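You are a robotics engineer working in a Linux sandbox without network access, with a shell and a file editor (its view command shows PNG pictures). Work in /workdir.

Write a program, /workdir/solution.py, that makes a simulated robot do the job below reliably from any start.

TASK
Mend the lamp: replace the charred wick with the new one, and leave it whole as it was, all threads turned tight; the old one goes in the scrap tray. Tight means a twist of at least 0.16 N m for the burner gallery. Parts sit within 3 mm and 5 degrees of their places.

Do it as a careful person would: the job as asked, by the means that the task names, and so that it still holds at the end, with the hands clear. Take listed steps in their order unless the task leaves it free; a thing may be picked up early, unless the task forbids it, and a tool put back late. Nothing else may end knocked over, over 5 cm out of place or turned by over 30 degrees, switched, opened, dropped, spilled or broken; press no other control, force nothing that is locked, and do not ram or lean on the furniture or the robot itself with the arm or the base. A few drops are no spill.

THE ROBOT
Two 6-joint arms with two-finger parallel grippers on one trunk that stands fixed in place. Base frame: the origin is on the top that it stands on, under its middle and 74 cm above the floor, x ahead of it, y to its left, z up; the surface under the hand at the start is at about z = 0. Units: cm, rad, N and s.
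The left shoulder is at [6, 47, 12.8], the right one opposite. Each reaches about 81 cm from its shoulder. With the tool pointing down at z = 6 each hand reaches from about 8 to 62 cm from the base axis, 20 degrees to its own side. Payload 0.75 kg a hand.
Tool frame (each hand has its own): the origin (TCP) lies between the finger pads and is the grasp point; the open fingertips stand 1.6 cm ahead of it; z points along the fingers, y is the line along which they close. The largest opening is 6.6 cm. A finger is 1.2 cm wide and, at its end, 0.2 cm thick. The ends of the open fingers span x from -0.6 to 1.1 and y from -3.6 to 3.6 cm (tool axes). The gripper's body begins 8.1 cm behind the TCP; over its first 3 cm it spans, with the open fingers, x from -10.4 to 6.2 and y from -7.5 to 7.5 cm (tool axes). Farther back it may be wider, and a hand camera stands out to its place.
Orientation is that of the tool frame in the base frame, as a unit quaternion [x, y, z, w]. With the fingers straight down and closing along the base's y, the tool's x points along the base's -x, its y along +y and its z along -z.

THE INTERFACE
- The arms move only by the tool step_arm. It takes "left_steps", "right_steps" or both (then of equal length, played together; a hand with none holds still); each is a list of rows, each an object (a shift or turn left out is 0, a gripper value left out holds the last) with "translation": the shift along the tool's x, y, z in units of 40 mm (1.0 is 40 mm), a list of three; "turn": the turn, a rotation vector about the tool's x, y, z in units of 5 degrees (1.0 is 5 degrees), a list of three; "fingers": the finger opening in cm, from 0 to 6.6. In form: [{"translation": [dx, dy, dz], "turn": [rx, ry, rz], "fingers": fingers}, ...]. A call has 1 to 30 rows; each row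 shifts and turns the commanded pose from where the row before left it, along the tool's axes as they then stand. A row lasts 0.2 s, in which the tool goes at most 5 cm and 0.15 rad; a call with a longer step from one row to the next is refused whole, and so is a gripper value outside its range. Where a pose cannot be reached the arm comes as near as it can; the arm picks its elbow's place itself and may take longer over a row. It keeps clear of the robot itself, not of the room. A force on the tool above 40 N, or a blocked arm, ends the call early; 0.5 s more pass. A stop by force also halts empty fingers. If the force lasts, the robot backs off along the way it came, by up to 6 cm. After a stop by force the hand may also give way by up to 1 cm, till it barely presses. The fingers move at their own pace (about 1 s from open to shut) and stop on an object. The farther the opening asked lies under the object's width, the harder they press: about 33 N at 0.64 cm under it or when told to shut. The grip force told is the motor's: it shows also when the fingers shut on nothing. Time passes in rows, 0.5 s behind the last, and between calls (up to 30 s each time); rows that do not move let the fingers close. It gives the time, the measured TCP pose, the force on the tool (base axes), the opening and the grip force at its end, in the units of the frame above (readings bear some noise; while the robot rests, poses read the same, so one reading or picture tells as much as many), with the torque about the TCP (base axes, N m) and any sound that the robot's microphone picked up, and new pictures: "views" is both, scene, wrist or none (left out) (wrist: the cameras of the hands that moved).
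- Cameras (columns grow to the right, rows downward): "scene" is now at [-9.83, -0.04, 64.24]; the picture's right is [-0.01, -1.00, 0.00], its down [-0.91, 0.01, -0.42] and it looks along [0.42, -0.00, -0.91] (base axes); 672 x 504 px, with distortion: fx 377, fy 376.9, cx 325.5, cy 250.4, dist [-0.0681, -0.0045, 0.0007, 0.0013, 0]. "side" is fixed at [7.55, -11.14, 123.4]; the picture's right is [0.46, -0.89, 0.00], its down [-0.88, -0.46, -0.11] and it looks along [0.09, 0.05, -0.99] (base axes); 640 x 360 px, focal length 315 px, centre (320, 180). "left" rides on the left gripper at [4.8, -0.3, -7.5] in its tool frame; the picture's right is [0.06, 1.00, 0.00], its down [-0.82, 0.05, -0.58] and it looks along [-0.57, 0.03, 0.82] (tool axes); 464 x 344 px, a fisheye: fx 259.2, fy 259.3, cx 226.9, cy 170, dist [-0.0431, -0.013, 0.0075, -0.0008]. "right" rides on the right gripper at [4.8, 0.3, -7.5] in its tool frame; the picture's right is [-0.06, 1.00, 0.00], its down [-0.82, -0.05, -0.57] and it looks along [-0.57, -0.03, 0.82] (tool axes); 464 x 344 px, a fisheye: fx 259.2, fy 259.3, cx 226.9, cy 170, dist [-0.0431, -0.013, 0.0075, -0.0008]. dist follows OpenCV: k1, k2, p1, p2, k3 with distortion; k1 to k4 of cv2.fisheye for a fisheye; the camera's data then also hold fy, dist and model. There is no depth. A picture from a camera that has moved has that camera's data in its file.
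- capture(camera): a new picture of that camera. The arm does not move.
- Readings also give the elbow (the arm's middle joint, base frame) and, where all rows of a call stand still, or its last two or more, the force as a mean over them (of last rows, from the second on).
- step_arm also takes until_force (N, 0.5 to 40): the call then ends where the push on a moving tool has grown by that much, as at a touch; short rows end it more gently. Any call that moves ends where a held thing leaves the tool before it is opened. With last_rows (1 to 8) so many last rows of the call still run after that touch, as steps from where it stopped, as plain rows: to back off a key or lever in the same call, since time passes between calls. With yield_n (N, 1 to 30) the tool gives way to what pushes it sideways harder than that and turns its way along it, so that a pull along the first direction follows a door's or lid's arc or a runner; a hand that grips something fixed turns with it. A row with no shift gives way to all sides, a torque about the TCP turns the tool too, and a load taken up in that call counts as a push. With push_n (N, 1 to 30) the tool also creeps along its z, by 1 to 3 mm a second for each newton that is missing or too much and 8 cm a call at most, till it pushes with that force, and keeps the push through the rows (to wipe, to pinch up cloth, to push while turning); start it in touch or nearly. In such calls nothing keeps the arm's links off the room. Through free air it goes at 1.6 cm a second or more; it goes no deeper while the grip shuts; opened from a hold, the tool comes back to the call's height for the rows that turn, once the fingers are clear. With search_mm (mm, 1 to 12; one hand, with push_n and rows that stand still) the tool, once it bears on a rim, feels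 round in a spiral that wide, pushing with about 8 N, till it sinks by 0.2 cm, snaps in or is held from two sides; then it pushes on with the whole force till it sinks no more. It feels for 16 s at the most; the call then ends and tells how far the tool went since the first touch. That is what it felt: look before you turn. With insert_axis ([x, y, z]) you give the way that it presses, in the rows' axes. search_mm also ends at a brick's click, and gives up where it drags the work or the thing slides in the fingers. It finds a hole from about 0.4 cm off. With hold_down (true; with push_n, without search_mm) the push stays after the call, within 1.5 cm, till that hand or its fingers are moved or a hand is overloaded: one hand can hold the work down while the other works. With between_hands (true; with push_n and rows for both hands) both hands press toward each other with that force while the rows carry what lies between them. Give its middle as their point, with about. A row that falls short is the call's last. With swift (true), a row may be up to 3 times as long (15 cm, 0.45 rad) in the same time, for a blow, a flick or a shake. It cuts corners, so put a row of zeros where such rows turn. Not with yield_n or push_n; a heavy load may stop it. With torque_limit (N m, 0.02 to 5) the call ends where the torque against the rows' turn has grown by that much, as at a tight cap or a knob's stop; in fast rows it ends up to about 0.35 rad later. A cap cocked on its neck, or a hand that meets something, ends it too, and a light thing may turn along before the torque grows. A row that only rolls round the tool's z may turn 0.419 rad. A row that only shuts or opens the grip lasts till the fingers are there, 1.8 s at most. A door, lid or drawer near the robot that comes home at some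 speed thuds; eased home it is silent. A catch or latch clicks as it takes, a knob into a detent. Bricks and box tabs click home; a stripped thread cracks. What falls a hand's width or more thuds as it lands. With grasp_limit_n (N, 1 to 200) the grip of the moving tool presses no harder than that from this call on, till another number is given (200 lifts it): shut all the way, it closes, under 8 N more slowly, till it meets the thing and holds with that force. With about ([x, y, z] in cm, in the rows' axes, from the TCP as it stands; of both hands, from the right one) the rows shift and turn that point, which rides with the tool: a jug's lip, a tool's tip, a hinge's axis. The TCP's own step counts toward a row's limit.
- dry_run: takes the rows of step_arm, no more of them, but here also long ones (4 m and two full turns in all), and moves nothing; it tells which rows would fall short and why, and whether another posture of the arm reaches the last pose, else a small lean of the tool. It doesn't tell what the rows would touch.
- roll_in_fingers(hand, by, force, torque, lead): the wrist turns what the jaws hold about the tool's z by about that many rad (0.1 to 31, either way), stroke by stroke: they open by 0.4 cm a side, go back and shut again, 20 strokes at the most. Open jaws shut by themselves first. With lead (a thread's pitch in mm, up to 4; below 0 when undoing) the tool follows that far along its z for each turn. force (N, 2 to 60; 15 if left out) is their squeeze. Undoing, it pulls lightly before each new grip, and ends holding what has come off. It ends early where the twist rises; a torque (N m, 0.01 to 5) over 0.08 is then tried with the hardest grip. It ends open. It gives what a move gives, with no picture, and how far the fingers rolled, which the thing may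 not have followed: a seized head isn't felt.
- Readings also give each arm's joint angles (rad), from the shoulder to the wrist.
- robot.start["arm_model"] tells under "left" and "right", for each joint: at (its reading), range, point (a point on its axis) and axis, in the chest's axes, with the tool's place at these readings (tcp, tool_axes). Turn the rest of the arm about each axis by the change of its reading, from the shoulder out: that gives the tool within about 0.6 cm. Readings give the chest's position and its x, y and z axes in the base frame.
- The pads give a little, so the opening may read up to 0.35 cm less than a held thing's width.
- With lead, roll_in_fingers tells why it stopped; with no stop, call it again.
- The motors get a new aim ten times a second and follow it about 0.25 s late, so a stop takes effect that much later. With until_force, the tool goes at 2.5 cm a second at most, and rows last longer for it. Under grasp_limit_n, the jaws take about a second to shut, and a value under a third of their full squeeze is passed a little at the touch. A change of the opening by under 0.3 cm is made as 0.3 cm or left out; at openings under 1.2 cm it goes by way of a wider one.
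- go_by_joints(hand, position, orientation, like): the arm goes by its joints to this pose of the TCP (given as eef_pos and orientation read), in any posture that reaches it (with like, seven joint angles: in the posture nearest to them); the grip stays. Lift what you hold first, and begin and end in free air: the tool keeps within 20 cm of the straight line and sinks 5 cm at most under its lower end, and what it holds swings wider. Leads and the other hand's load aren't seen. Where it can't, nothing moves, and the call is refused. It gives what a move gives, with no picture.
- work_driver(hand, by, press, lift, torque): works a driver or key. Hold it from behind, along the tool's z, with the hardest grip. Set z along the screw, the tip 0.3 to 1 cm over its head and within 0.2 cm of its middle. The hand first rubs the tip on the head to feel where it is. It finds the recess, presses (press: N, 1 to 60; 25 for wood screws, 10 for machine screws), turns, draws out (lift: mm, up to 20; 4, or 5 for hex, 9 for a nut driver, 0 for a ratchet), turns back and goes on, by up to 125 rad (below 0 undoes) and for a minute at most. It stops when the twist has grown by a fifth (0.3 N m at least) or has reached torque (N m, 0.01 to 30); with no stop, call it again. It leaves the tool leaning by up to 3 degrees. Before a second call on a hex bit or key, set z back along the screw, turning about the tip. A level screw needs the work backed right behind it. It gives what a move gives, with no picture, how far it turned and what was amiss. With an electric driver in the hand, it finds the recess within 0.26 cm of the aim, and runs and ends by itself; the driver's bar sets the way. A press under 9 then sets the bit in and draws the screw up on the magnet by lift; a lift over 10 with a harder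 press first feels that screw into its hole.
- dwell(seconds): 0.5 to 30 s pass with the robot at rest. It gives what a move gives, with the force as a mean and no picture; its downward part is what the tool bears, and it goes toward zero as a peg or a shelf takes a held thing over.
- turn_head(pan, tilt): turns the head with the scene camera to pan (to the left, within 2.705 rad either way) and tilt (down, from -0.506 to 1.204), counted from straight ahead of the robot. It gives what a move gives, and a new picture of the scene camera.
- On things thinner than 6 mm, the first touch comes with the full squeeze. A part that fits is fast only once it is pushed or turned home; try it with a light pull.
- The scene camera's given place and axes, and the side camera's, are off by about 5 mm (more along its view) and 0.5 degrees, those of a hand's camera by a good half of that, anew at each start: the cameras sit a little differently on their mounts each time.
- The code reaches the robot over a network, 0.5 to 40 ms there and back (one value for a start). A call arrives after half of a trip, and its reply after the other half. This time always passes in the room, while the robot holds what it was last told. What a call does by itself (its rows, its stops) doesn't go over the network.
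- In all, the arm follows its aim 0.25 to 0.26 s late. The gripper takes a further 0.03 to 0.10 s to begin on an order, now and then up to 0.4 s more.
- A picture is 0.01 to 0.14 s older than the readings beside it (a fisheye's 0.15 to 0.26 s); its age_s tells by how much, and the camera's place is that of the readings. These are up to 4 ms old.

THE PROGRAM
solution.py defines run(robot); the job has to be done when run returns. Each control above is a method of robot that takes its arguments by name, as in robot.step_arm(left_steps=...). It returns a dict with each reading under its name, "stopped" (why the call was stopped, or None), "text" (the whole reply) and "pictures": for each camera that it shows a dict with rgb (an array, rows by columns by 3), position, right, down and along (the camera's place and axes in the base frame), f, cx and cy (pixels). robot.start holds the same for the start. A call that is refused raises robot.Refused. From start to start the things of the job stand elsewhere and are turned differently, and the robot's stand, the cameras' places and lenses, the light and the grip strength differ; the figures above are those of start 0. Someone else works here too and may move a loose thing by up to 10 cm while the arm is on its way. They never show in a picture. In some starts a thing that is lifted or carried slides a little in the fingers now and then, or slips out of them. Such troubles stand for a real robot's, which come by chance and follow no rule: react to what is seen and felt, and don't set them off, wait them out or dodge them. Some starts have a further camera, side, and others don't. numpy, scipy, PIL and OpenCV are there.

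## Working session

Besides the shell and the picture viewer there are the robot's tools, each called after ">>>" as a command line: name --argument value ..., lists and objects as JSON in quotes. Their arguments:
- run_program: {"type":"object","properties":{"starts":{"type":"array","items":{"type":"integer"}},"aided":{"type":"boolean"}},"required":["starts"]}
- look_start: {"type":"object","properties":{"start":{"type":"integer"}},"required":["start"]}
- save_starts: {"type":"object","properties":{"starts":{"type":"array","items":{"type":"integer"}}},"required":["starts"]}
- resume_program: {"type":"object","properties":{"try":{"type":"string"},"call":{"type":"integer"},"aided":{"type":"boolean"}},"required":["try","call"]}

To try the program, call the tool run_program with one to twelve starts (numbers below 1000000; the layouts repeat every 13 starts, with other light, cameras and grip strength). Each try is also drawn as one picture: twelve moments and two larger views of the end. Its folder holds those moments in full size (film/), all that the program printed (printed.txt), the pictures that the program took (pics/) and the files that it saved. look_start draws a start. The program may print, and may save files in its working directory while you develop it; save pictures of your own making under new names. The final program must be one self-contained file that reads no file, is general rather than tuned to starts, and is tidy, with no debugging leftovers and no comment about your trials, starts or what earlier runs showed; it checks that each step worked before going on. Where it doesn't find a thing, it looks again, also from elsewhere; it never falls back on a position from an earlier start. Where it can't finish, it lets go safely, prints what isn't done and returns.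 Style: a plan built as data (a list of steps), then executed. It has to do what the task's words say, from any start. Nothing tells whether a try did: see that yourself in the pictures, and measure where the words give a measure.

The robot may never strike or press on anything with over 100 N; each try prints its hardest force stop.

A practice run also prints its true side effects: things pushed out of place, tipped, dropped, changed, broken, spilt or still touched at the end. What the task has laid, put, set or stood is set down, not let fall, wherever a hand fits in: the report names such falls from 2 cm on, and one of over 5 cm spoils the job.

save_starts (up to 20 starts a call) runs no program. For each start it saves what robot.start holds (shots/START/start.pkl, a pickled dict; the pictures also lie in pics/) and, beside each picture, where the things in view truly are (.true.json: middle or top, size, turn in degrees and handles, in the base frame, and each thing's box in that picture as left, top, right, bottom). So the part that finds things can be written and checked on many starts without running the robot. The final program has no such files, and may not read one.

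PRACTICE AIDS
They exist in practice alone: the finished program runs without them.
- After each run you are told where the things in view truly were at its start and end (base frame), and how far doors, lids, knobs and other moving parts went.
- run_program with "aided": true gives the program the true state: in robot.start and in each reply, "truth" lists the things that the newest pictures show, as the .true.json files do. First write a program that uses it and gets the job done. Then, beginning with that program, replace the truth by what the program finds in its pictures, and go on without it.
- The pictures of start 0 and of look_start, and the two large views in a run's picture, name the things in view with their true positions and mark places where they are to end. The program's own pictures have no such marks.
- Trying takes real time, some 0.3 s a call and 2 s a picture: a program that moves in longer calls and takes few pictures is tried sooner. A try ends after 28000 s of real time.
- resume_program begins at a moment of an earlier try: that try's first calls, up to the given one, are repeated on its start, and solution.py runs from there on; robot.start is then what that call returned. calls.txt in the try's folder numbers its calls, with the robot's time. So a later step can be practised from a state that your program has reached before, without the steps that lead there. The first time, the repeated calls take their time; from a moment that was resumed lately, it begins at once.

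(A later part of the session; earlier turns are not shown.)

View /workdir/view/a.png

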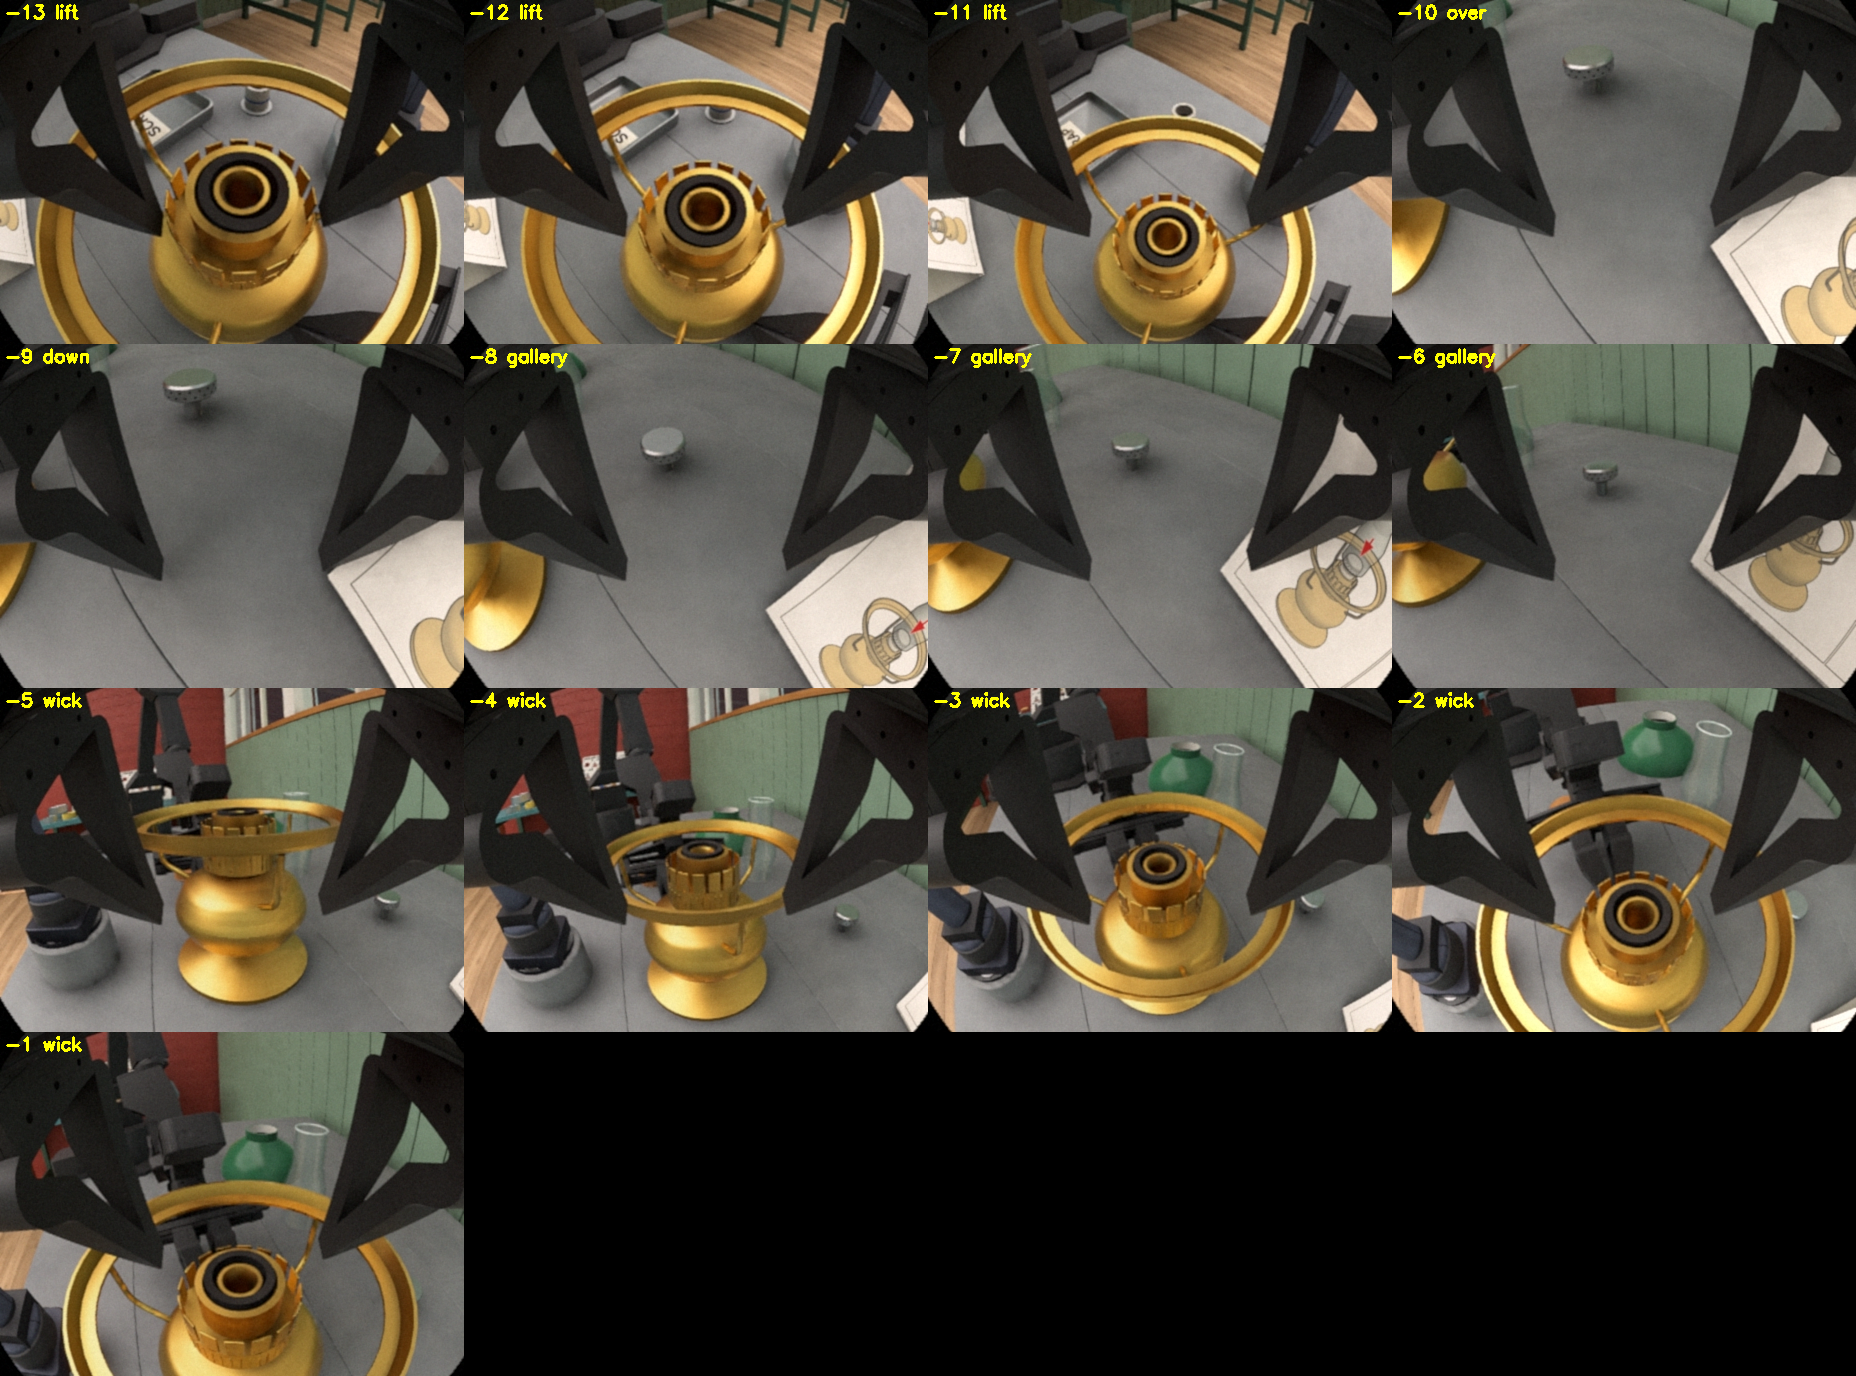

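```bash
cd /workdir; ls; ls dev runs; wc -l dev/*.py; cat dev/build.sh; cat dev/base.py
```

```text
dev
pics
runs
shots
solution.py
start0
view
dev:
M0.pkl
ba.py
base.py
build.sh
devrun.py
e1.py
e10.py
e11.py
e12.py
e13.py
e14.py
e15.py
e2.py
e3.py
e4.py
e5.py
e6.py
e7.py
e8.py
e9.py
fing.pkl
fingfit.py
fit.py
hand.py
look1.py
look2.py
look3.py
look4.py
look5.py
look6.py
mask0.npy
mont.py
obs0.pkl
show.py
sol.py
u14.py

runs:
002_start0
003_start0
004_start0
005_start0
005_start3
005_start9
006_start0
007_start0
008_start0
009_start0
010_start0
011_start0
012_start0
013_start0
014_start0
015_start0
015_start21
015_start4
016_start0
017_start0
018_start0
   31 dev/ba.py
  130 dev/base.py
   32 dev/devrun.py
   28 dev/e1.py
   43 dev/e10.py
   27 dev/e11.py
   17 dev/e12.py
   21 dev/e13.py
   31 dev/e14.py
   39 dev/e15.py
   22 dev/e2.py
   26 dev/e3.py
   23 dev/e4.py
   45 dev/e5.py
   45 dev/e6.py
   22 dev/e7.py
   16 dev/e8.py
   11 dev/e9.py
   59 dev/fingfit.py
  218 dev/fit.py
   94 dev/hand.py
   16 dev/look1.py
   23 dev/look2.py
   16 dev/look3.py
   30 dev/look4.py
   28 dev/look5.py
   13 dev/look6.py
   17 dev/mont.py
   14 dev/show.py
    2 dev/sol.py
    7 dev/u14.py
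 1146 total
#!/bin/bash
cd /workdir/dev; cat base.py fit.py hand.py devrun.py "$@" | grep -v '^from \(base\|fit\|hand\) import' > ../solution.py
import numpy as np, cv2, pickle, time
from scipy.spatial.transform import Rotation as Rot
np.set_printoptions(precision=2, suppress=True, linewidth=200)

def pose_of(r, hand):
    return np.array(r[hand+'_eef_pos'], float), Rot.from_quat(r[hand+'_orientation']).as_matrix()

def tool_R(az, lean=0.0, roll=0.0):
    """az: heading (deg) toward which the fingers lean; lean from straight down"""
    R0 = np.diag([-1.0, 1.0, -1.0])
    return Rot.from_euler('z', az, degrees=True).as_matrix() @ Rot.from_euler('y', -lean, degrees=True).as_matrix() @ R0 @ Rot.from_euler('z', roll, degrees=True).as_matrix()

def rows_between(p0, R0, p1, R1, step=2.5, turn=0.12, n=None):
    rv = Rot.from_matrix(R0.T @ R1).as_rotvec()
    if n is None:
        n = max(1, int(np.ceil(max(np.linalg.norm(p1-p0)/step, np.linalg.norm(rv)/turn))))
    rows = []
    R = R0
    for i in range(n):
        rows.append({'translation': (R.T @ (p1-p0)/n/4).tolist(), 'turn': (np.degrees(rv)/n/5).tolist()})
        R = R @ Rot.from_rotvec(rv/n).as_matrix()
    return rows

LOG = []
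def keep(tag, r):
    LOG.append((tag, r))
def dump(name='log.pkl'):
    pickle.dump(LOG, open(name, 'wb'))

class Kin:
    def __init__(self, start, hand):
        m = start['arm_model'][hand]
        self.idx = [0, 1, 3, 4, 5, 6]
        self.at = np.array(m['at'])[self.idx]
        self.rng = np.array(m['range'])[self.idx]
        C = np.array(start['chest axes']).T; c = np.array(start['chest position'])
        self.pt = np.array(m['point'])[self.idx] @ C.T + c
        ax = np.array(m['axis'])[self.idx] @ C.T
        self.ax = ax/np.linalg.norm(ax, axis=1)[:, None]
        self.tcp = C @ np.array(m['tcp']) + c
        self.R = Rot.from_matrix(C @ np.array(m['tool_axes']).T).as_matrix()
    def fk(self, q, full=False):
        R = np.eye(3); t = np.zeros(3); pts = []; axs = []
        for i in range(6):
            pts.append(R @ self.pt[i] + t); axs.append(R @ self.ax[i])
            Ri = Rot.from_rotvec(self.ax[i]*(q[i]-self.at[i])).as_matrix()
            t = t + R @ (self.pt[i] - Ri @ self.pt[i]); R = R @ Ri
        if full: return R @ self.tcp + t, R @ self.R, np.array(pts), np.array(axs)
        return R @ self.tcp + t, R @ self.R
    def jac(self, q):
        p, R, pts, axs = self.fk(q, True)
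        return np.vstack([np.cross(axs, p-pts).T, axs.T])
    def ik(self, p, R, q=None):
        q = np.array(self.at if q is None else q, float)
        W = np.array([1, 1, 1, 20, 20, 20.])
        for it in range(100):
            pp, RR = self.fk(q)
            e = np.r_[p-pp, Rot.from_matrix(R @ RR.T).as_rotvec()]*W
            if np.linalg.norm(e) < 1e-3: break
            J = self.jac(q)*W[:, None]
            dq = np.linalg.solve(J.T@J+0.5*np.eye(6), J.T@e)
            q = np.clip(q+dq*min(1, 0.3/np.abs(dq).max()), self.rng[:, 0], self.rng[:, 1])
        return q, np.linalg.norm(e)

class Cam:
    def __init__(self, pic):
        self.rgb = pic.get('rgb')
        self.p = np.array(pic['position'], float)
        self.R = Rot.from_matrix(np.array([pic['right'], pic['down'], pic['along']], float).T).as_matrix()
        self.f = np.array([pic['f'], pic.get('fy', pic['f'])]); self.c = np.array([pic['cx'], pic['cy']])
        self.model = pic.get('model', 'pinhole'); self.k = np.array(pic.get('dist', [0]*5), float)
    def proj_cam(self, X):
        X = np.asarray(X, float); k = self.k
        if self.model == 'fisheye':
            r = np.maximum(np.hypot(X[..., 0], X[..., 1]), 1e-9); th = np.arctan2(r, X[..., 2]); t2 = np.minimum(th, 1.5)**2
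            d = X[..., :2]*(th*(1+t2*(k[0]+t2*(k[1]+t2*(k[2]+t2*k[3]))))/r)[..., None]
        else:
            x = X[..., 0]/X[..., 2]; y = X[..., 1]/X[..., 2]; r2 = x*x+y*y
            g = 1+r2*(k[0]+r2*(k[1]+r2*k[4]))
            d = np.stack([x*g+2*k[2]*x*y+k[3]*(r2+2*x*x), y*g+k[2]*(r2+2*y*y)+2*k[3]*x*y], -1)
        return d*self.f+self.c
    def proj(self, P):
        return self.proj_cam((np.asarray(P, float)-self.p) @ self.R)
    def ray_cam(self, uv):
        d = (np.asarray(uv, float)-self.c)/self.f; k = self.k
        if self.model == 'fisheye':
            rd = np.maximum(np.linalg.norm(d, axis=-1), 1e-9); th = rd.copy()
            for _ in range(12):
                t2 = th*th; th = rd/(1+t2*(k[0]+t2*(k[1]+t2*(k[2]+t2*k[3]))))
            return np.concatenate([d*(np.sin(th)/rd)[..., None], np.cos(th)[..., None]], -1)
        X = np.concatenate([d, np.ones(d.shape[:-1]+(1,))], -1)
        for _ in range(12):
            X[..., :2] += d-(self.proj_cam(X)-self.c)/self.f
        return X/np.linalg.norm(X, axis=-1)[..., None]
    def ray(self, uv):
        return self.ray_cam(uv) @ self.R.T
    def on_plane(self, uv, z):
        d = self.ray(uv)
        return self.p+d*((z-self.p[2])/d[..., 2])[..., None]

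class Arm:
    def __init__(self, robot, hand, cmd=None):
        self.robot, self.hand = robot, hand
        self.r = robot.start
        self.p, self.R = pose_of(robot.start, hand) if cmd is None else cmd
    def step(self, rows, **kw):
        self.r = self.robot.step_arm(**{self.hand+'_steps': rows}, **kw)
        return self.r
    def go(self, p, R=None, step=2.5, hold=0, tag=None, **kw):
        p = np.array(p, float); R = self.R if R is None else R
        rows = rows_between(self.p, self.R, p, R, step)+[{}]*hold
        while len(rows) > 30:
            self.step(rows[:30]); rows = rows[30:]
        r = self.step(rows, **kw)
        self.p, self.R = p, R
        self.report(tag or '')
        if tag: keep(tag, r)
        return r
    def report(self, tag=''):
        r = self.r; pm, Rm = pose_of(r, self.hand)
        print(f"{tag:10s} t={r['t']:.1f} {r['stopped']} p={pm} dp={pm-self.p} dR={np.degrees(Rot.from_matrix(Rm@self.R.T).as_rotvec())} F={r[self.hand+'_contact_force']} w={r[self.hand+'_gripper_width']} g={r[self.hand+'_finger_force']}")
    def grip(self, w, tag=None, **kw):
        r = self.step([{'fingers': w}], **kw); self.report(tag or 'grip')
        if tag: keep(tag, r)
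        return r

def joints(r, hand):
    return np.array(r[hand+'_joint angles'])[[0, 1, 3, 4, 5, 6]]
def row_of(p0, R0, p1, R1):
    return {'translation': (R0.T @ (p1-p0)/4).tolist(), 'turn': (np.degrees(Rot.from_matrix(R0.T @ R1).as_rotvec())/5).tolist()}
```

```bash
cd /workdir; cat dev/fit.py dev/hand.py
```

```text
from base import *
from scipy.ndimage import map_coordinates

# material -> colour weights (R, G, B): an edge between two materials is sought in the difference of their weights
MAT = {'none': (0, 0, 0), 'brass': (1, 0, -1), 'green': (-1, 1, 0), 'white': (.33, .33, .33), 'dark': (-.33, -.33, -.33),
       'wood': (1, 0, -1), 'blue': (-1, 0, 1), 'any': (0, 0, 0), 'grey': (0, 0, 0)}
NAMES = list(MAT); WEIGHT = np.array([MAT[n] for n in NAMES], float); ANY = NAMES.index('any')

class Shape:
    def __init__(self, *profiles):
        seg = []
        for prof in profiles:
            m = None
            for a, b in zip(prof[:-1], prof[1:]):
                m = a[2] if len(a) > 2 else m
                seg.append((a[0], a[1], b[0], b[1] + (1e-3 if abs(b[1]-a[1]) < 1e-3 else 0), NAMES.index(m)))
        self.seg = np.array(seg)
        self.vert = np.unique(np.array([p[:2] for prof in profiles for p in prof if p[0] > 0.05], float), axis=0)
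    def cast(self, o, d):
        r0, z0, r1, z1, m = self.seg.T
        b = (r1-r0)/(z1-z0); a = r0+b*(o[2]-z0)
        A = (d[:, 0]**2+d[:, 1]**2)[:, None]-(d[:, 2:3]*b)**2
        B = (d[:, :2] @ o[:2])[:, None]-d[:, 2:3]*a*b
        D = B*B-A*(o[:2] @ o[:2]-a*a)
        s = np.sqrt(np.maximum(D, 0)); A = np.where(np.abs(A) < 1e-12, 1e-12, A)
        best = np.full(A.shape, np.inf)
        for t in ((-B-s)/A, (-B+s)/A):
            u = (o[2]+t*d[:, 2:3]-z0)/(z1-z0)
            best = np.minimum(best, np.where((D > 0) & (u >= 0) & (u <= 1) & (t > 0), t, np.inf))
        k = best.argmin(1); t = best[np.arange(len(d)), k]
        return t, np.where(np.isfinite(t), m[k], 0).astype(int)
    def curves(self, o, f, gap=4.0):
        P, T, ID = [], [], []
        for i, (r, z) in enumerate(self.vert):
            n = int(np.clip(2*np.pi*r*f/np.linalg.norm(o-[0, 0, z])/gap, 16, 200))
            a = np.arange(n)*2*np.pi/n
            P.append(np.c_[r*np.cos(a), r*np.sin(a), np.full(n, z)]); T.append(np.c_[-np.sin(a), np.cos(a), np.zeros(n)]); ID.append(np.full(n, i))
        rho, phi = np.hypot(o[0], o[1]), np.arctan2(o[1], o[0])
        for j, (r0, z0, r1, z1, m) in enumerate(self.seg):
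            c = (r0+(r1-r0)/(z1-z0)*(o[2]-z0))/max(rho, 1e-6)
            if abs(c) < 1:
                for a in (phi+np.arccos(c), phi-np.arccos(c)):
                    e = np.array([[r0*np.cos(a), r0*np.sin(a), z0], [r1*np.cos(a), r1*np.sin(a), z1]])
                    v = e[1]-e[0]; w = e[0]-o
                    n = int(np.linalg.norm(np.cross(v, w))*f/(w @ w)/gap+0.5)
                    if n:
                        P.append(e[0]+((np.arange(n)+.5)/n)[:, None]*v); T.append(np.tile(v/np.linalg.norm(v), (n, 1))); ID.append(np.full(n, -1-j))
        return np.vstack(P), np.vstack(T), np.concatenate(ID)

def frame_of(axis):
    z = axis/np.linalg.norm(axis)
    x = np.cross([0, 1, 0] if abs(z[1]) < .9 else [1, 0, 0], z); x /= np.linalg.norm(x)
    return np.c_[x, np.cross(z, x), z]

def outline(cam, shape, t, R, others=(), gap=4.0):
    """visible material edges of shape at (t, R) in the camera frame"""
    o = -R.T @ t
    P, T, ID = shape.curves(o, cam.f[0], gap)
    X = P @ R.T+t
    uv = cam.proj_cam(X); tan = cam.proj_cam(X+0.01*T @ R.T)-uv
    h, w = cam.rgb.shape[:2]
    ln = np.linalg.norm(tan, axis=1)
    ok = (X[:, 2] > 1) & (uv[:, 0] > 3) & (uv[:, 0] < w-4) & (uv[:, 1] > 3) & (uv[:, 1] < h-4) & (ln > 1e-6)
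    P, X, uv, ID = P[ok], X[ok], uv[ok], ID[ok]
    n = tan[ok][:, ::-1]*[1, -1]/ln[ok, None]
    dist = np.linalg.norm(X, axis=1)
    ok = shape.cast(o, (X/dist[:, None]) @ R)[0] > dist-0.15
    P, X, uv, ID, n, dist = P[ok], X[ok], uv[ok], ID[ok], n[ok], dist[ok]
    lab = []; hid = np.zeros(len(P), bool)
    for s in (-0.4, 0.4):
        d = cam.ray_cam(uv+s*n)
        tt, m = shape.cast(o, d @ R)
        for sh, t2, R2 in others:
            t3, m3 = sh.cast(-R2.T @ t2, d @ R2)
            hid |= t3 < dist-0.1
            m = np.where(t3 < tt, m3, m); tt = np.minimum(tt, t3)
        lab.append(m)
    wgt = WEIGHT[lab[1]]-WEIGHT[lab[0]]
    ok = (np.abs(wgt).sum(1) > .1) & ~hid & (lab[0] != ANY) & (lab[1] != ANY)
    mask = getattr(cam, 'mask', None)
    if mask is not None:
        ok &= ~mask[np.round(uv[:, 1]).astype(int), np.round(uv[:, 0]).astype(int)]
    wgt = wgt[ok]
    return dict(P=P[ok], uv=uv[ok], n=n[ok], w=wgt/np.linalg.norm(wgt, axis=1)[:, None], id=ID[ok])

def seek(cam, e, reach, floor=2.0):
    """offset along each normal to the best edge, and its strength"""
    if not hasattr(cam, 'img'): cam.img = cv2.GaussianBlur(cam.rgb.astype(np.float32), (0, 0), 0.6)
    s = np.arange(-reach-1, reach+1.01, 0.5)
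    tang = e['n'][:, ::-1]*[1, -1]
    prof = 0
    for k in (-1.2, 0, 1.2):
        g = (e['uv']+k*tang)[:, None, :]+s[None, :, None]*e['n'][:, None, :]
        prof = prof+cv2.remap(cam.img, g[..., 0].astype(np.float32), g[..., 1].astype(np.float32), cv2.INTER_CUBIC, borderMode=cv2.BORDER_REPLICATE)/3
    v = np.einsum('nsc,nc->ns', prof, e['w'])
    g = v[:, 2:]-v[:, :-2]; s = s[1:-1]
    peak = (g[:, 1:-1] >= g[:, :-2]) & (g[:, 1:-1] > g[:, 2:]) & (g[:, 1:-1] > floor)
    sc = np.where(peak, np.sqrt(np.maximum(g[:, 1:-1], 0))*np.exp(-0.5*(s[1:-1]/(0.7*reach))**2), 0)
    k = sc.argmax(1)+1; i = np.arange(len(k))
    a, b, c = g[i, k-1], g[i, k], g[i, k+1]
    off = s[k]+0.25*(a-c)/np.minimum(a-2*b+c, -1e-6)
    good = sc.max(1) > 0
    return np.where(good, off, 0), np.where(good, b, 0)

def coarse(cam, shape, t, R, span, others=(), depths=(1.0,)):
    """turn the view to the image shift at which the outline meets most edges"""
    img = cv2.GaussianBlur(cam.rgb.astype(np.float32), (0, 0), 1.5)
    gx = cv2.Sobel(img, cv2.CV_32F, 1, 0)/8; gy = cv2.Sobel(img, cv2.CV_32F, 0, 1)/8
    if getattr(cam, 'mask', None) is not None: gx[cam.mask] = 0; gy[cam.mask] = 0
    h, w = img.shape[:2]; best = (-1e9,)
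    sh = np.stack(np.meshgrid(*[np.arange(-span, span+1, 2)]*2), -1).reshape(-1, 2)
    e0 = outline(cam, shape, t, R, others, gap=8)
    if len(e0['P']) < 5: return t, R, 0
    mid = e0['P'].mean(0) @ R.T+t
    for k in depths:
        tk = t+(k-1)*mid
        X = e0['P'] @ R.T+tk
        uv = cam.proj_cam(X)
        q = np.round(uv[None]+sh[:, None]).astype(int)
        u, v = np.clip(q[..., 0], 0, w-1), np.clip(q[..., 1], 0, h-1)
        g = np.einsum('snc,nc->sn', gx[v, u], e0['w']*e0['n'][:, :1])+np.einsum('snc,nc->sn', gy[v, u], e0['w']*e0['n'][:, 1:])
        sc = np.clip(g, -2, 6).mean(1)
        if sc.max() > best[0]: best = (sc.max(), tk, sh[sc.argmax()], k*mid)
    sc, tk, d, m = best
    a = m/np.linalg.norm(m); b = cam.ray_cam(cam.proj_cam(m)+d)
    Q = Rot.from_rotvec(np.cross(a, b)).as_matrix()
    return Q @ tk, Q @ R, sc

def refine(cam, shape, t, R, reaches=(8, 6, 4, 3, 2, 2), others=(), sig_t=2.0, sig_r=0.1, pivot=None):
    t0, R0 = t.copy(), R.copy()
    pv = np.array([0, 0, shape.vert[:, 1].mean() if pivot is None else pivot])
    for reach in reaches:
        e = outline(cam, shape, t, R, others)
        if len(e['P']) < 8: return t, R, dict(n=0, share=0, rms=9, cov=np.eye(5)*1e3, e=e, off=np.zeros(len(e['P'])), w=np.zeros(len(e['P'])))
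        off, g = seek(cam, e, reach)
        tgt = e['uv']+off[:, None]*e['n']
        for it in range(4):
            Y = (e['P']-pv) @ R.T; X = Y+t+R @ pv
            uv = cam.proj_cam(X); res = ((tgt-uv)*e['n']).sum(1)
            G = np.stack([((cam.proj_cam(X+1e-3*a)-uv)*e['n']).sum(1)*1e3 for a in np.eye(3)], 1)
            J = np.c_[G, np.cross(Y, G) @ R[:, :2]]
            c = max(0.5, reach/(2+it))
            w = np.minimum(g/8, 1)/(1+(res/c)**2)**2
            prior = np.r_[[1/sig_t**2]*3, [1/sig_r**2]*2]
            dev = np.r_[t0+R0 @ pv-t-R @ pv, np.cross(R[:, 2], R0[:, 2]) @ R[:, :2]]
            H = (J.T*w) @ J+np.diag(prior)
            dx = np.linalg.solve(H, (J.T*w) @ res+prior*dev)
            Rn = Rot.from_rotvec(R[:, :2] @ dx[3:]).as_matrix() @ R
            t = t+R @ pv+dx[:3]-Rn @ pv; R = Rn
    inl = (g > 0) & (np.abs(res) < 1.0)
    return t, R, dict(n=int(inl.sum()), share=inl.mean(), rms=float(np.sqrt(np.mean(res[inl]**2))) if inl.any() else 9, cov=np.linalg.inv(H), e=e, off=off, res=res, w=w, g=g, tgt=tgt)

def draw(cam, infos, S=2.0, flip=True, crop=None):
    im = cv2.resize(cam.rgb[..., ::-1], None, fx=S, fy=S, interpolation=cv2.INTER_CUBIC)
    for info in infos:
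        e = info.get('e', info)
        good = (info['g'] > 0) & (np.abs(info['res']) < 1) if 'res' in info else np.ones(len(e['uv']), bool)
        for p, k in zip(e['uv'], good):
            cv2.circle(im, tuple(np.round(((p+.5)*S-.5)*16).astype(int)), 14, (255, 0, 255) if k else (0, 0, 255), -1, cv2.LINE_AA, 4)
    if crop is not None:
        x0, y0, x1, y1 = [int(v*S) for v in crop]; im = im[max(y0,0):y1, max(x0,0):x1]
    return im[::-1, ::-1].copy() if flip else im

def in_cam(cam, p, R=np.eye(3)):
    return cam.R.T @ (np.asarray(p, float)-cam.p), cam.R.T @ R

def gn(f, z, n_rob, iters=3, c=2.0):
    """robust on the first n_rob residuals"""
    for _ in range(iters):
        r = f(z)
        J = np.stack([(f(z+1e-5*e)-r)*1e5 for e in np.eye(len(z))], 1)
        w = np.ones(len(r)); w[:n_rob] = 1/(1+(r[:n_rob]/c)**2)
        H = (J.T*w) @ J+1e-6*np.eye(len(z))
        z = z-np.linalg.solve(H, (J.T*w) @ r)
    gn.cov = np.linalg.inv(H)
    return z

MOUNT = {'left': ([4.75, -0.29, -7.5], [0.21949, 0.20687, -0.6533, -0.69442]), 'right': ([4.75, 0.29, -7.5], [0.20712, 0.21955, -0.69378, -0.65389])}
FINGER = np.array([[1.604, 1.971, -2.2], [0.886, 0.028, 1.704], [-0.11, -0.005, 1.615], [-2.562, 0.69, -5.0]])
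def finger_edges(cam, p, R, w):
    P = []; T = []
    for s in (1, -1):
        W = (FINGER+[0, w/2, 0])*[1, s, 1]
        for k, (n, a, b) in enumerate([(16, .3, .95), (8, .2, .8), (24, .04, .9)]):
            P.append(W[k]+np.linspace(a, b, n)[:, None]*(W[k+1]-W[k])); T.append(np.tile(W[k+1]-W[k], (n, 1))*s)
    P, T = np.vstack(P), np.vstack(T)
    uv = cam.proj_cam((P-p) @ R); t = cam.proj_cam((P+.001*T-p) @ R)-uv
    return uv, t[:, ::-1]*[-1, 1]/np.linalg.norm(t, axis=1)[:, None]
def fit_mount(hand, cams_w):
    p0 = np.array(MOUNT[hand][0]); R0 = Rot.from_quat(MOUNT[hand][1]).as_matrix()
    at = lambda x: (p0+x[:3], R0 @ Rot.from_rotvec(x[3:]).as_matrix())
    cam, w = cams_w[0]
    g = cv2.GaussianBlur(np.minimum(cam.rgb.max(2), 100).astype(np.float32), (0, 0), 1.5); best = (-1e9,)
    for d in np.stack(np.meshgrid(*[np.arange(-.8, .81, .16)]*3), -1).reshape(-1, 3):
        uv, n = finger_edges(cam, p0+d, R0, w); a = np.clip(np.round(uv+2*n).astype(int), 0, [463, 343]); b = np.clip(np.round(uv-2*n).astype(int), 0, [463, 343])
        sc = (g[a[:, 1], a[:, 0]]-g[b[:, 1], b[:, 0]]).mean()
        if sc > best[0]: best = (sc, d)
    x = np.r_[best[1], 0, 0, 0]
    for reach in (5, 4, 3, 2, 2):
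        obs = []
        for cam, w in cams_w:
            uv, n = finger_edges(cam, *at(x), w); off, g = seek(cam, dict(uv=uv, n=n, w=np.full((len(uv), 3), .577)), reach, 6); obs.append((uv+off[:, None]*n, n, g > 0))
        f = lambda x: np.concatenate([((finger_edges(cam, *at(x), w)[0]-tg)*n).sum(1)*ok/0.4 for (cam, w), (tg, n, ok) in zip(cams_w, obs)]+[x/np.array([.3, .3, .3, .005, .005, .005])])
        x = gn(f, x, 96*len(obs), 2, reach)
    return at(x)
def finger_mask(cam, mount, w):
    p, R = mount
    m = np.zeros(cam.rgb.shape[:2], np.uint8)
    parts = [[FINGER[0], FINGER[1], FINGER[2], FINGER[3], (-3.1, .85, -6.6), (-3, 4, -7), (1.8, 2.9, -4)],
             [(2.1, .9, -3.2), (2.1, 3.2, -3.2), (2.1, 3.4, -4.8), (0, 4, -7.2), (-3, 4, -7.2), (-3, .9, -7.2)]]
    for s in (1, -1):
        for part in parts:
            W = (np.array(part, float)+[0, w/2, 0])*[1, s, 1]
            W = np.vstack([np.linspace(a, b, 8) for a, b in zip(W, np.roll(W, -1, 0))])
            cv2.fillPoly(m, [np.round(cam.proj_cam((W-p) @ R)).astype(np.int32)], 1)
    v, u = np.indices(m.shape)
    m[np.hypot(u-cam.c[0], v-cam.c[1]) > 246] = 1
    return cv2.dilate(m, np.ones((7, 7), np.uint8)) > 0
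from fit import *
PLAY = np.array([5, 7.5, 8.5, 2.7, 2.7, 5])*1e-3
UP = np.array([0, 0, 1.0])

class Hand:
    def __init__(self, robot, name):
        self.robot, self.name = robot, name
        self.kin = Kin(robot.start, name)
        self.shoulder = self.kin.pt[1]
        self.offset = np.zeros(9); self.play = np.zeros(6); self.views = []
        self.mount = (np.array(MOUNT[name][0]), Rot.from_quat(MOUNT[name][1]).as_matrix())
        self.take(robot.start)
    def take(self, r):
        self.r = r; self.q = joints(r, self.name); self.width = r[self.name+'_gripper_width']
        return r
    def pose(self):
        return self.kin.fk(self.q+self.offset[:6])
    def step(self, rows, **kw):
        return self.take(self.robot.step_arm(**{self.name+'_steps': rows}, **kw))
    def heading(self, p):
        return np.degrees(np.arctan2(p[1]-self.shoulder[1], p[0]-self.shoulder[0]))
    def follow(self, Q, hold=1, **kw):
        q0 = self.q; cmd = q0+self.play; last = self.kin.fk(cmd); rows = []; prev = q0; play = self.play.copy()
        for q in Q:
            d = q-prev; s = np.where(np.abs(d) > 0.0009, np.sign(d), 0); prev = np.where(s != 0, q, prev)
            play = np.where(s != 0, s*np.maximum(s*play, 0.85*PLAY), play*(0.7 if len(Q) == 1 else 1))
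            nxt = self.kin.fk(prev+play); rows.append(row_of(*last, *nxt)); last = nxt
        rows += [{}]*hold
        for i in range(0, len(rows), 30):
            r = self.step(rows[i:i+30], **kw)
            if r['stopped']: self.play = np.zeros(6); return r
        moved = (self.q-q0)*np.sign(play) > 0.0022
        self.play = np.where(moved | (len(Q) > 3), np.clip(play*1.2, -PLAY, PLAY), np.clip(prev+play-self.q, -2.5*PLAY, 2.5*PLAY))
        return r
    def line(self, p, R, step):
        p0, R0 = self.pose(); rv = Rot.from_matrix(R0.T @ R).as_rotvec()
        n = max(1, int(np.ceil(max(np.linalg.norm(p-p0)/step, np.linalg.norm(rv)/min(0.1, step*0.06)))))
        q = self.q+self.offset[:6]; Q = []
        for k in range(1, n+1):
            q, err = self.kin.ik(p0+(p-p0)*k/n, R0 @ Rot.from_rotvec(rv*k/n).as_matrix(), q)
            if err > 0.3: print('   out of reach', err, p)
            Q.append(q-self.offset[:6])
        return Q
    def error(self, p, R):
        pm, Rm = self.pose()
        return np.linalg.norm(pm-p), np.degrees(Rot.from_matrix(Rm @ R.T).magnitude())
    def move(self, p, R=None, step=2.0, tol=0.5, tries=6, **kw):
        p = np.array(p, float); R = self.pose()[1] if R is None else R
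        for i in range(tries):
            r = self.follow(self.line(p, R, step), **kw)
            e, a = self.error(p, R)
            if r['stopped'] or (e < tol and a < 0.25+3*tol): break
        print(f'   {self.name} move n={i+1} to {p} err={self.pose()[0]-p} {a:.2f} F={r[self.name+"_contact_force"]} w={self.width} {r["stopped"] or ""}')
        return r
    def fingers(self, w, force=None):
        r = self.step([{'fingers': w}], **({'grasp_limit_n': force} if force else {}))
        r = self.step([{}]*2)
        print(f'   {self.name} fingers {w} -> {self.width} grip {r[self.name+"_finger_force"]} F={r[self.name+"_mean force"]} {r["stopped"] or ""}')
        return r
    def cam_pose(self, q, x):
        p, R = self.kin.fk(q+x[:6])
        return p+R @ self.mount[0], R @ self.mount[1] @ Rot.from_rotvec(x[6:9]).as_matrix()
    def look(self, tag=''):
        r = self.step([{}], views='wrist')
        cam = Cam(r['pictures'][self.name]); cam.q = self.q; cam.width = self.width; cam.hand = self.name
        cam.p, cam.R = self.cam_pose(self.q, self.offset)
        cam.mask = finger_mask(cam, self.mount, self.width)
        cam.mount = self.mount; cam.truth = r.get('truth')
        keep(tag, cam)
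        return cam
    def calibrate(self):
        def f(x):
            res = []
            for q, pt, ax, known in self.views:
                p, R = self.cam_pose(q, x)
                res += [(p+R @ pt-known-np.r_[x[9:11], 0])/0.1, (R @ ax)[:2]/0.004]
            return np.concatenate(res+[x/np.array([.04, .015, .015, .05, .05, .05, .005, .005, .005, .5, .5])])
        x = gn(f, np.r_[self.offset, 0, 0], 5*len(self.views), 5, 2.5)
        self.offset = x[:9]
        print('   calib', self.name, np.degrees(x[:9]), x[9:], 'rms', np.sqrt((f(x)[:5*len(self.views)].reshape(-1, 5)**2).mean(0))*[.1, .1, .1, .23, .23])
        return x[9:]

BASE = [(0, 0, 'any'), (6.25, 0), (6.25, 0.35, 'brass'), (2.2, 2.4), (2.2, 3.2), (4.5, 3.83), (5.47, 5.63), (5.55, 6.32), (4.74, 8.01), (2.92, 9.12, 'any'), (2.8, 12.5), (0, 12.5)]
RING = [(6.83, 13.02, 'brass'), (7.95, 13.0), (8.29, 14.0), (7.9, 14.0, 'any'), (7.8, 13.23), (7.0, 13.2), (6.83, 13.02)]
SHADE = [(7.6, 13.2, 'any'), (7.4, 14.8), (5.68, 17.9), (2.95, 19.85, 'green'), (2.95, 21.4), (2.79, 21.4, 'any'), (2.55, 20.0), (0, 20.0)]
RIM = [(2.06, 24.7, 'white'), (1.8, 24.7), (1.93, 24.47), (1.98, 24.46), (2.06, 24.7)]
LAMP = Shape(BASE, RING, SHADE, RIM)

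def locate(cam, shape, p, span=20, axis=UP, **kw):
    t, R = in_cam(cam, p, frame_of(axis))
    if span: t, R, sc = coarse(cam, shape, t, R, span, depths=(.95, 1, 1.05))
    t, R, info = refine(cam, shape, t, R, (8, 6, 4, 3, 2, 2), **kw)
    info['t'], info['R'] = t, R
    return cam.p+cam.R @ t, cam.R @ R[:, 2], info
```

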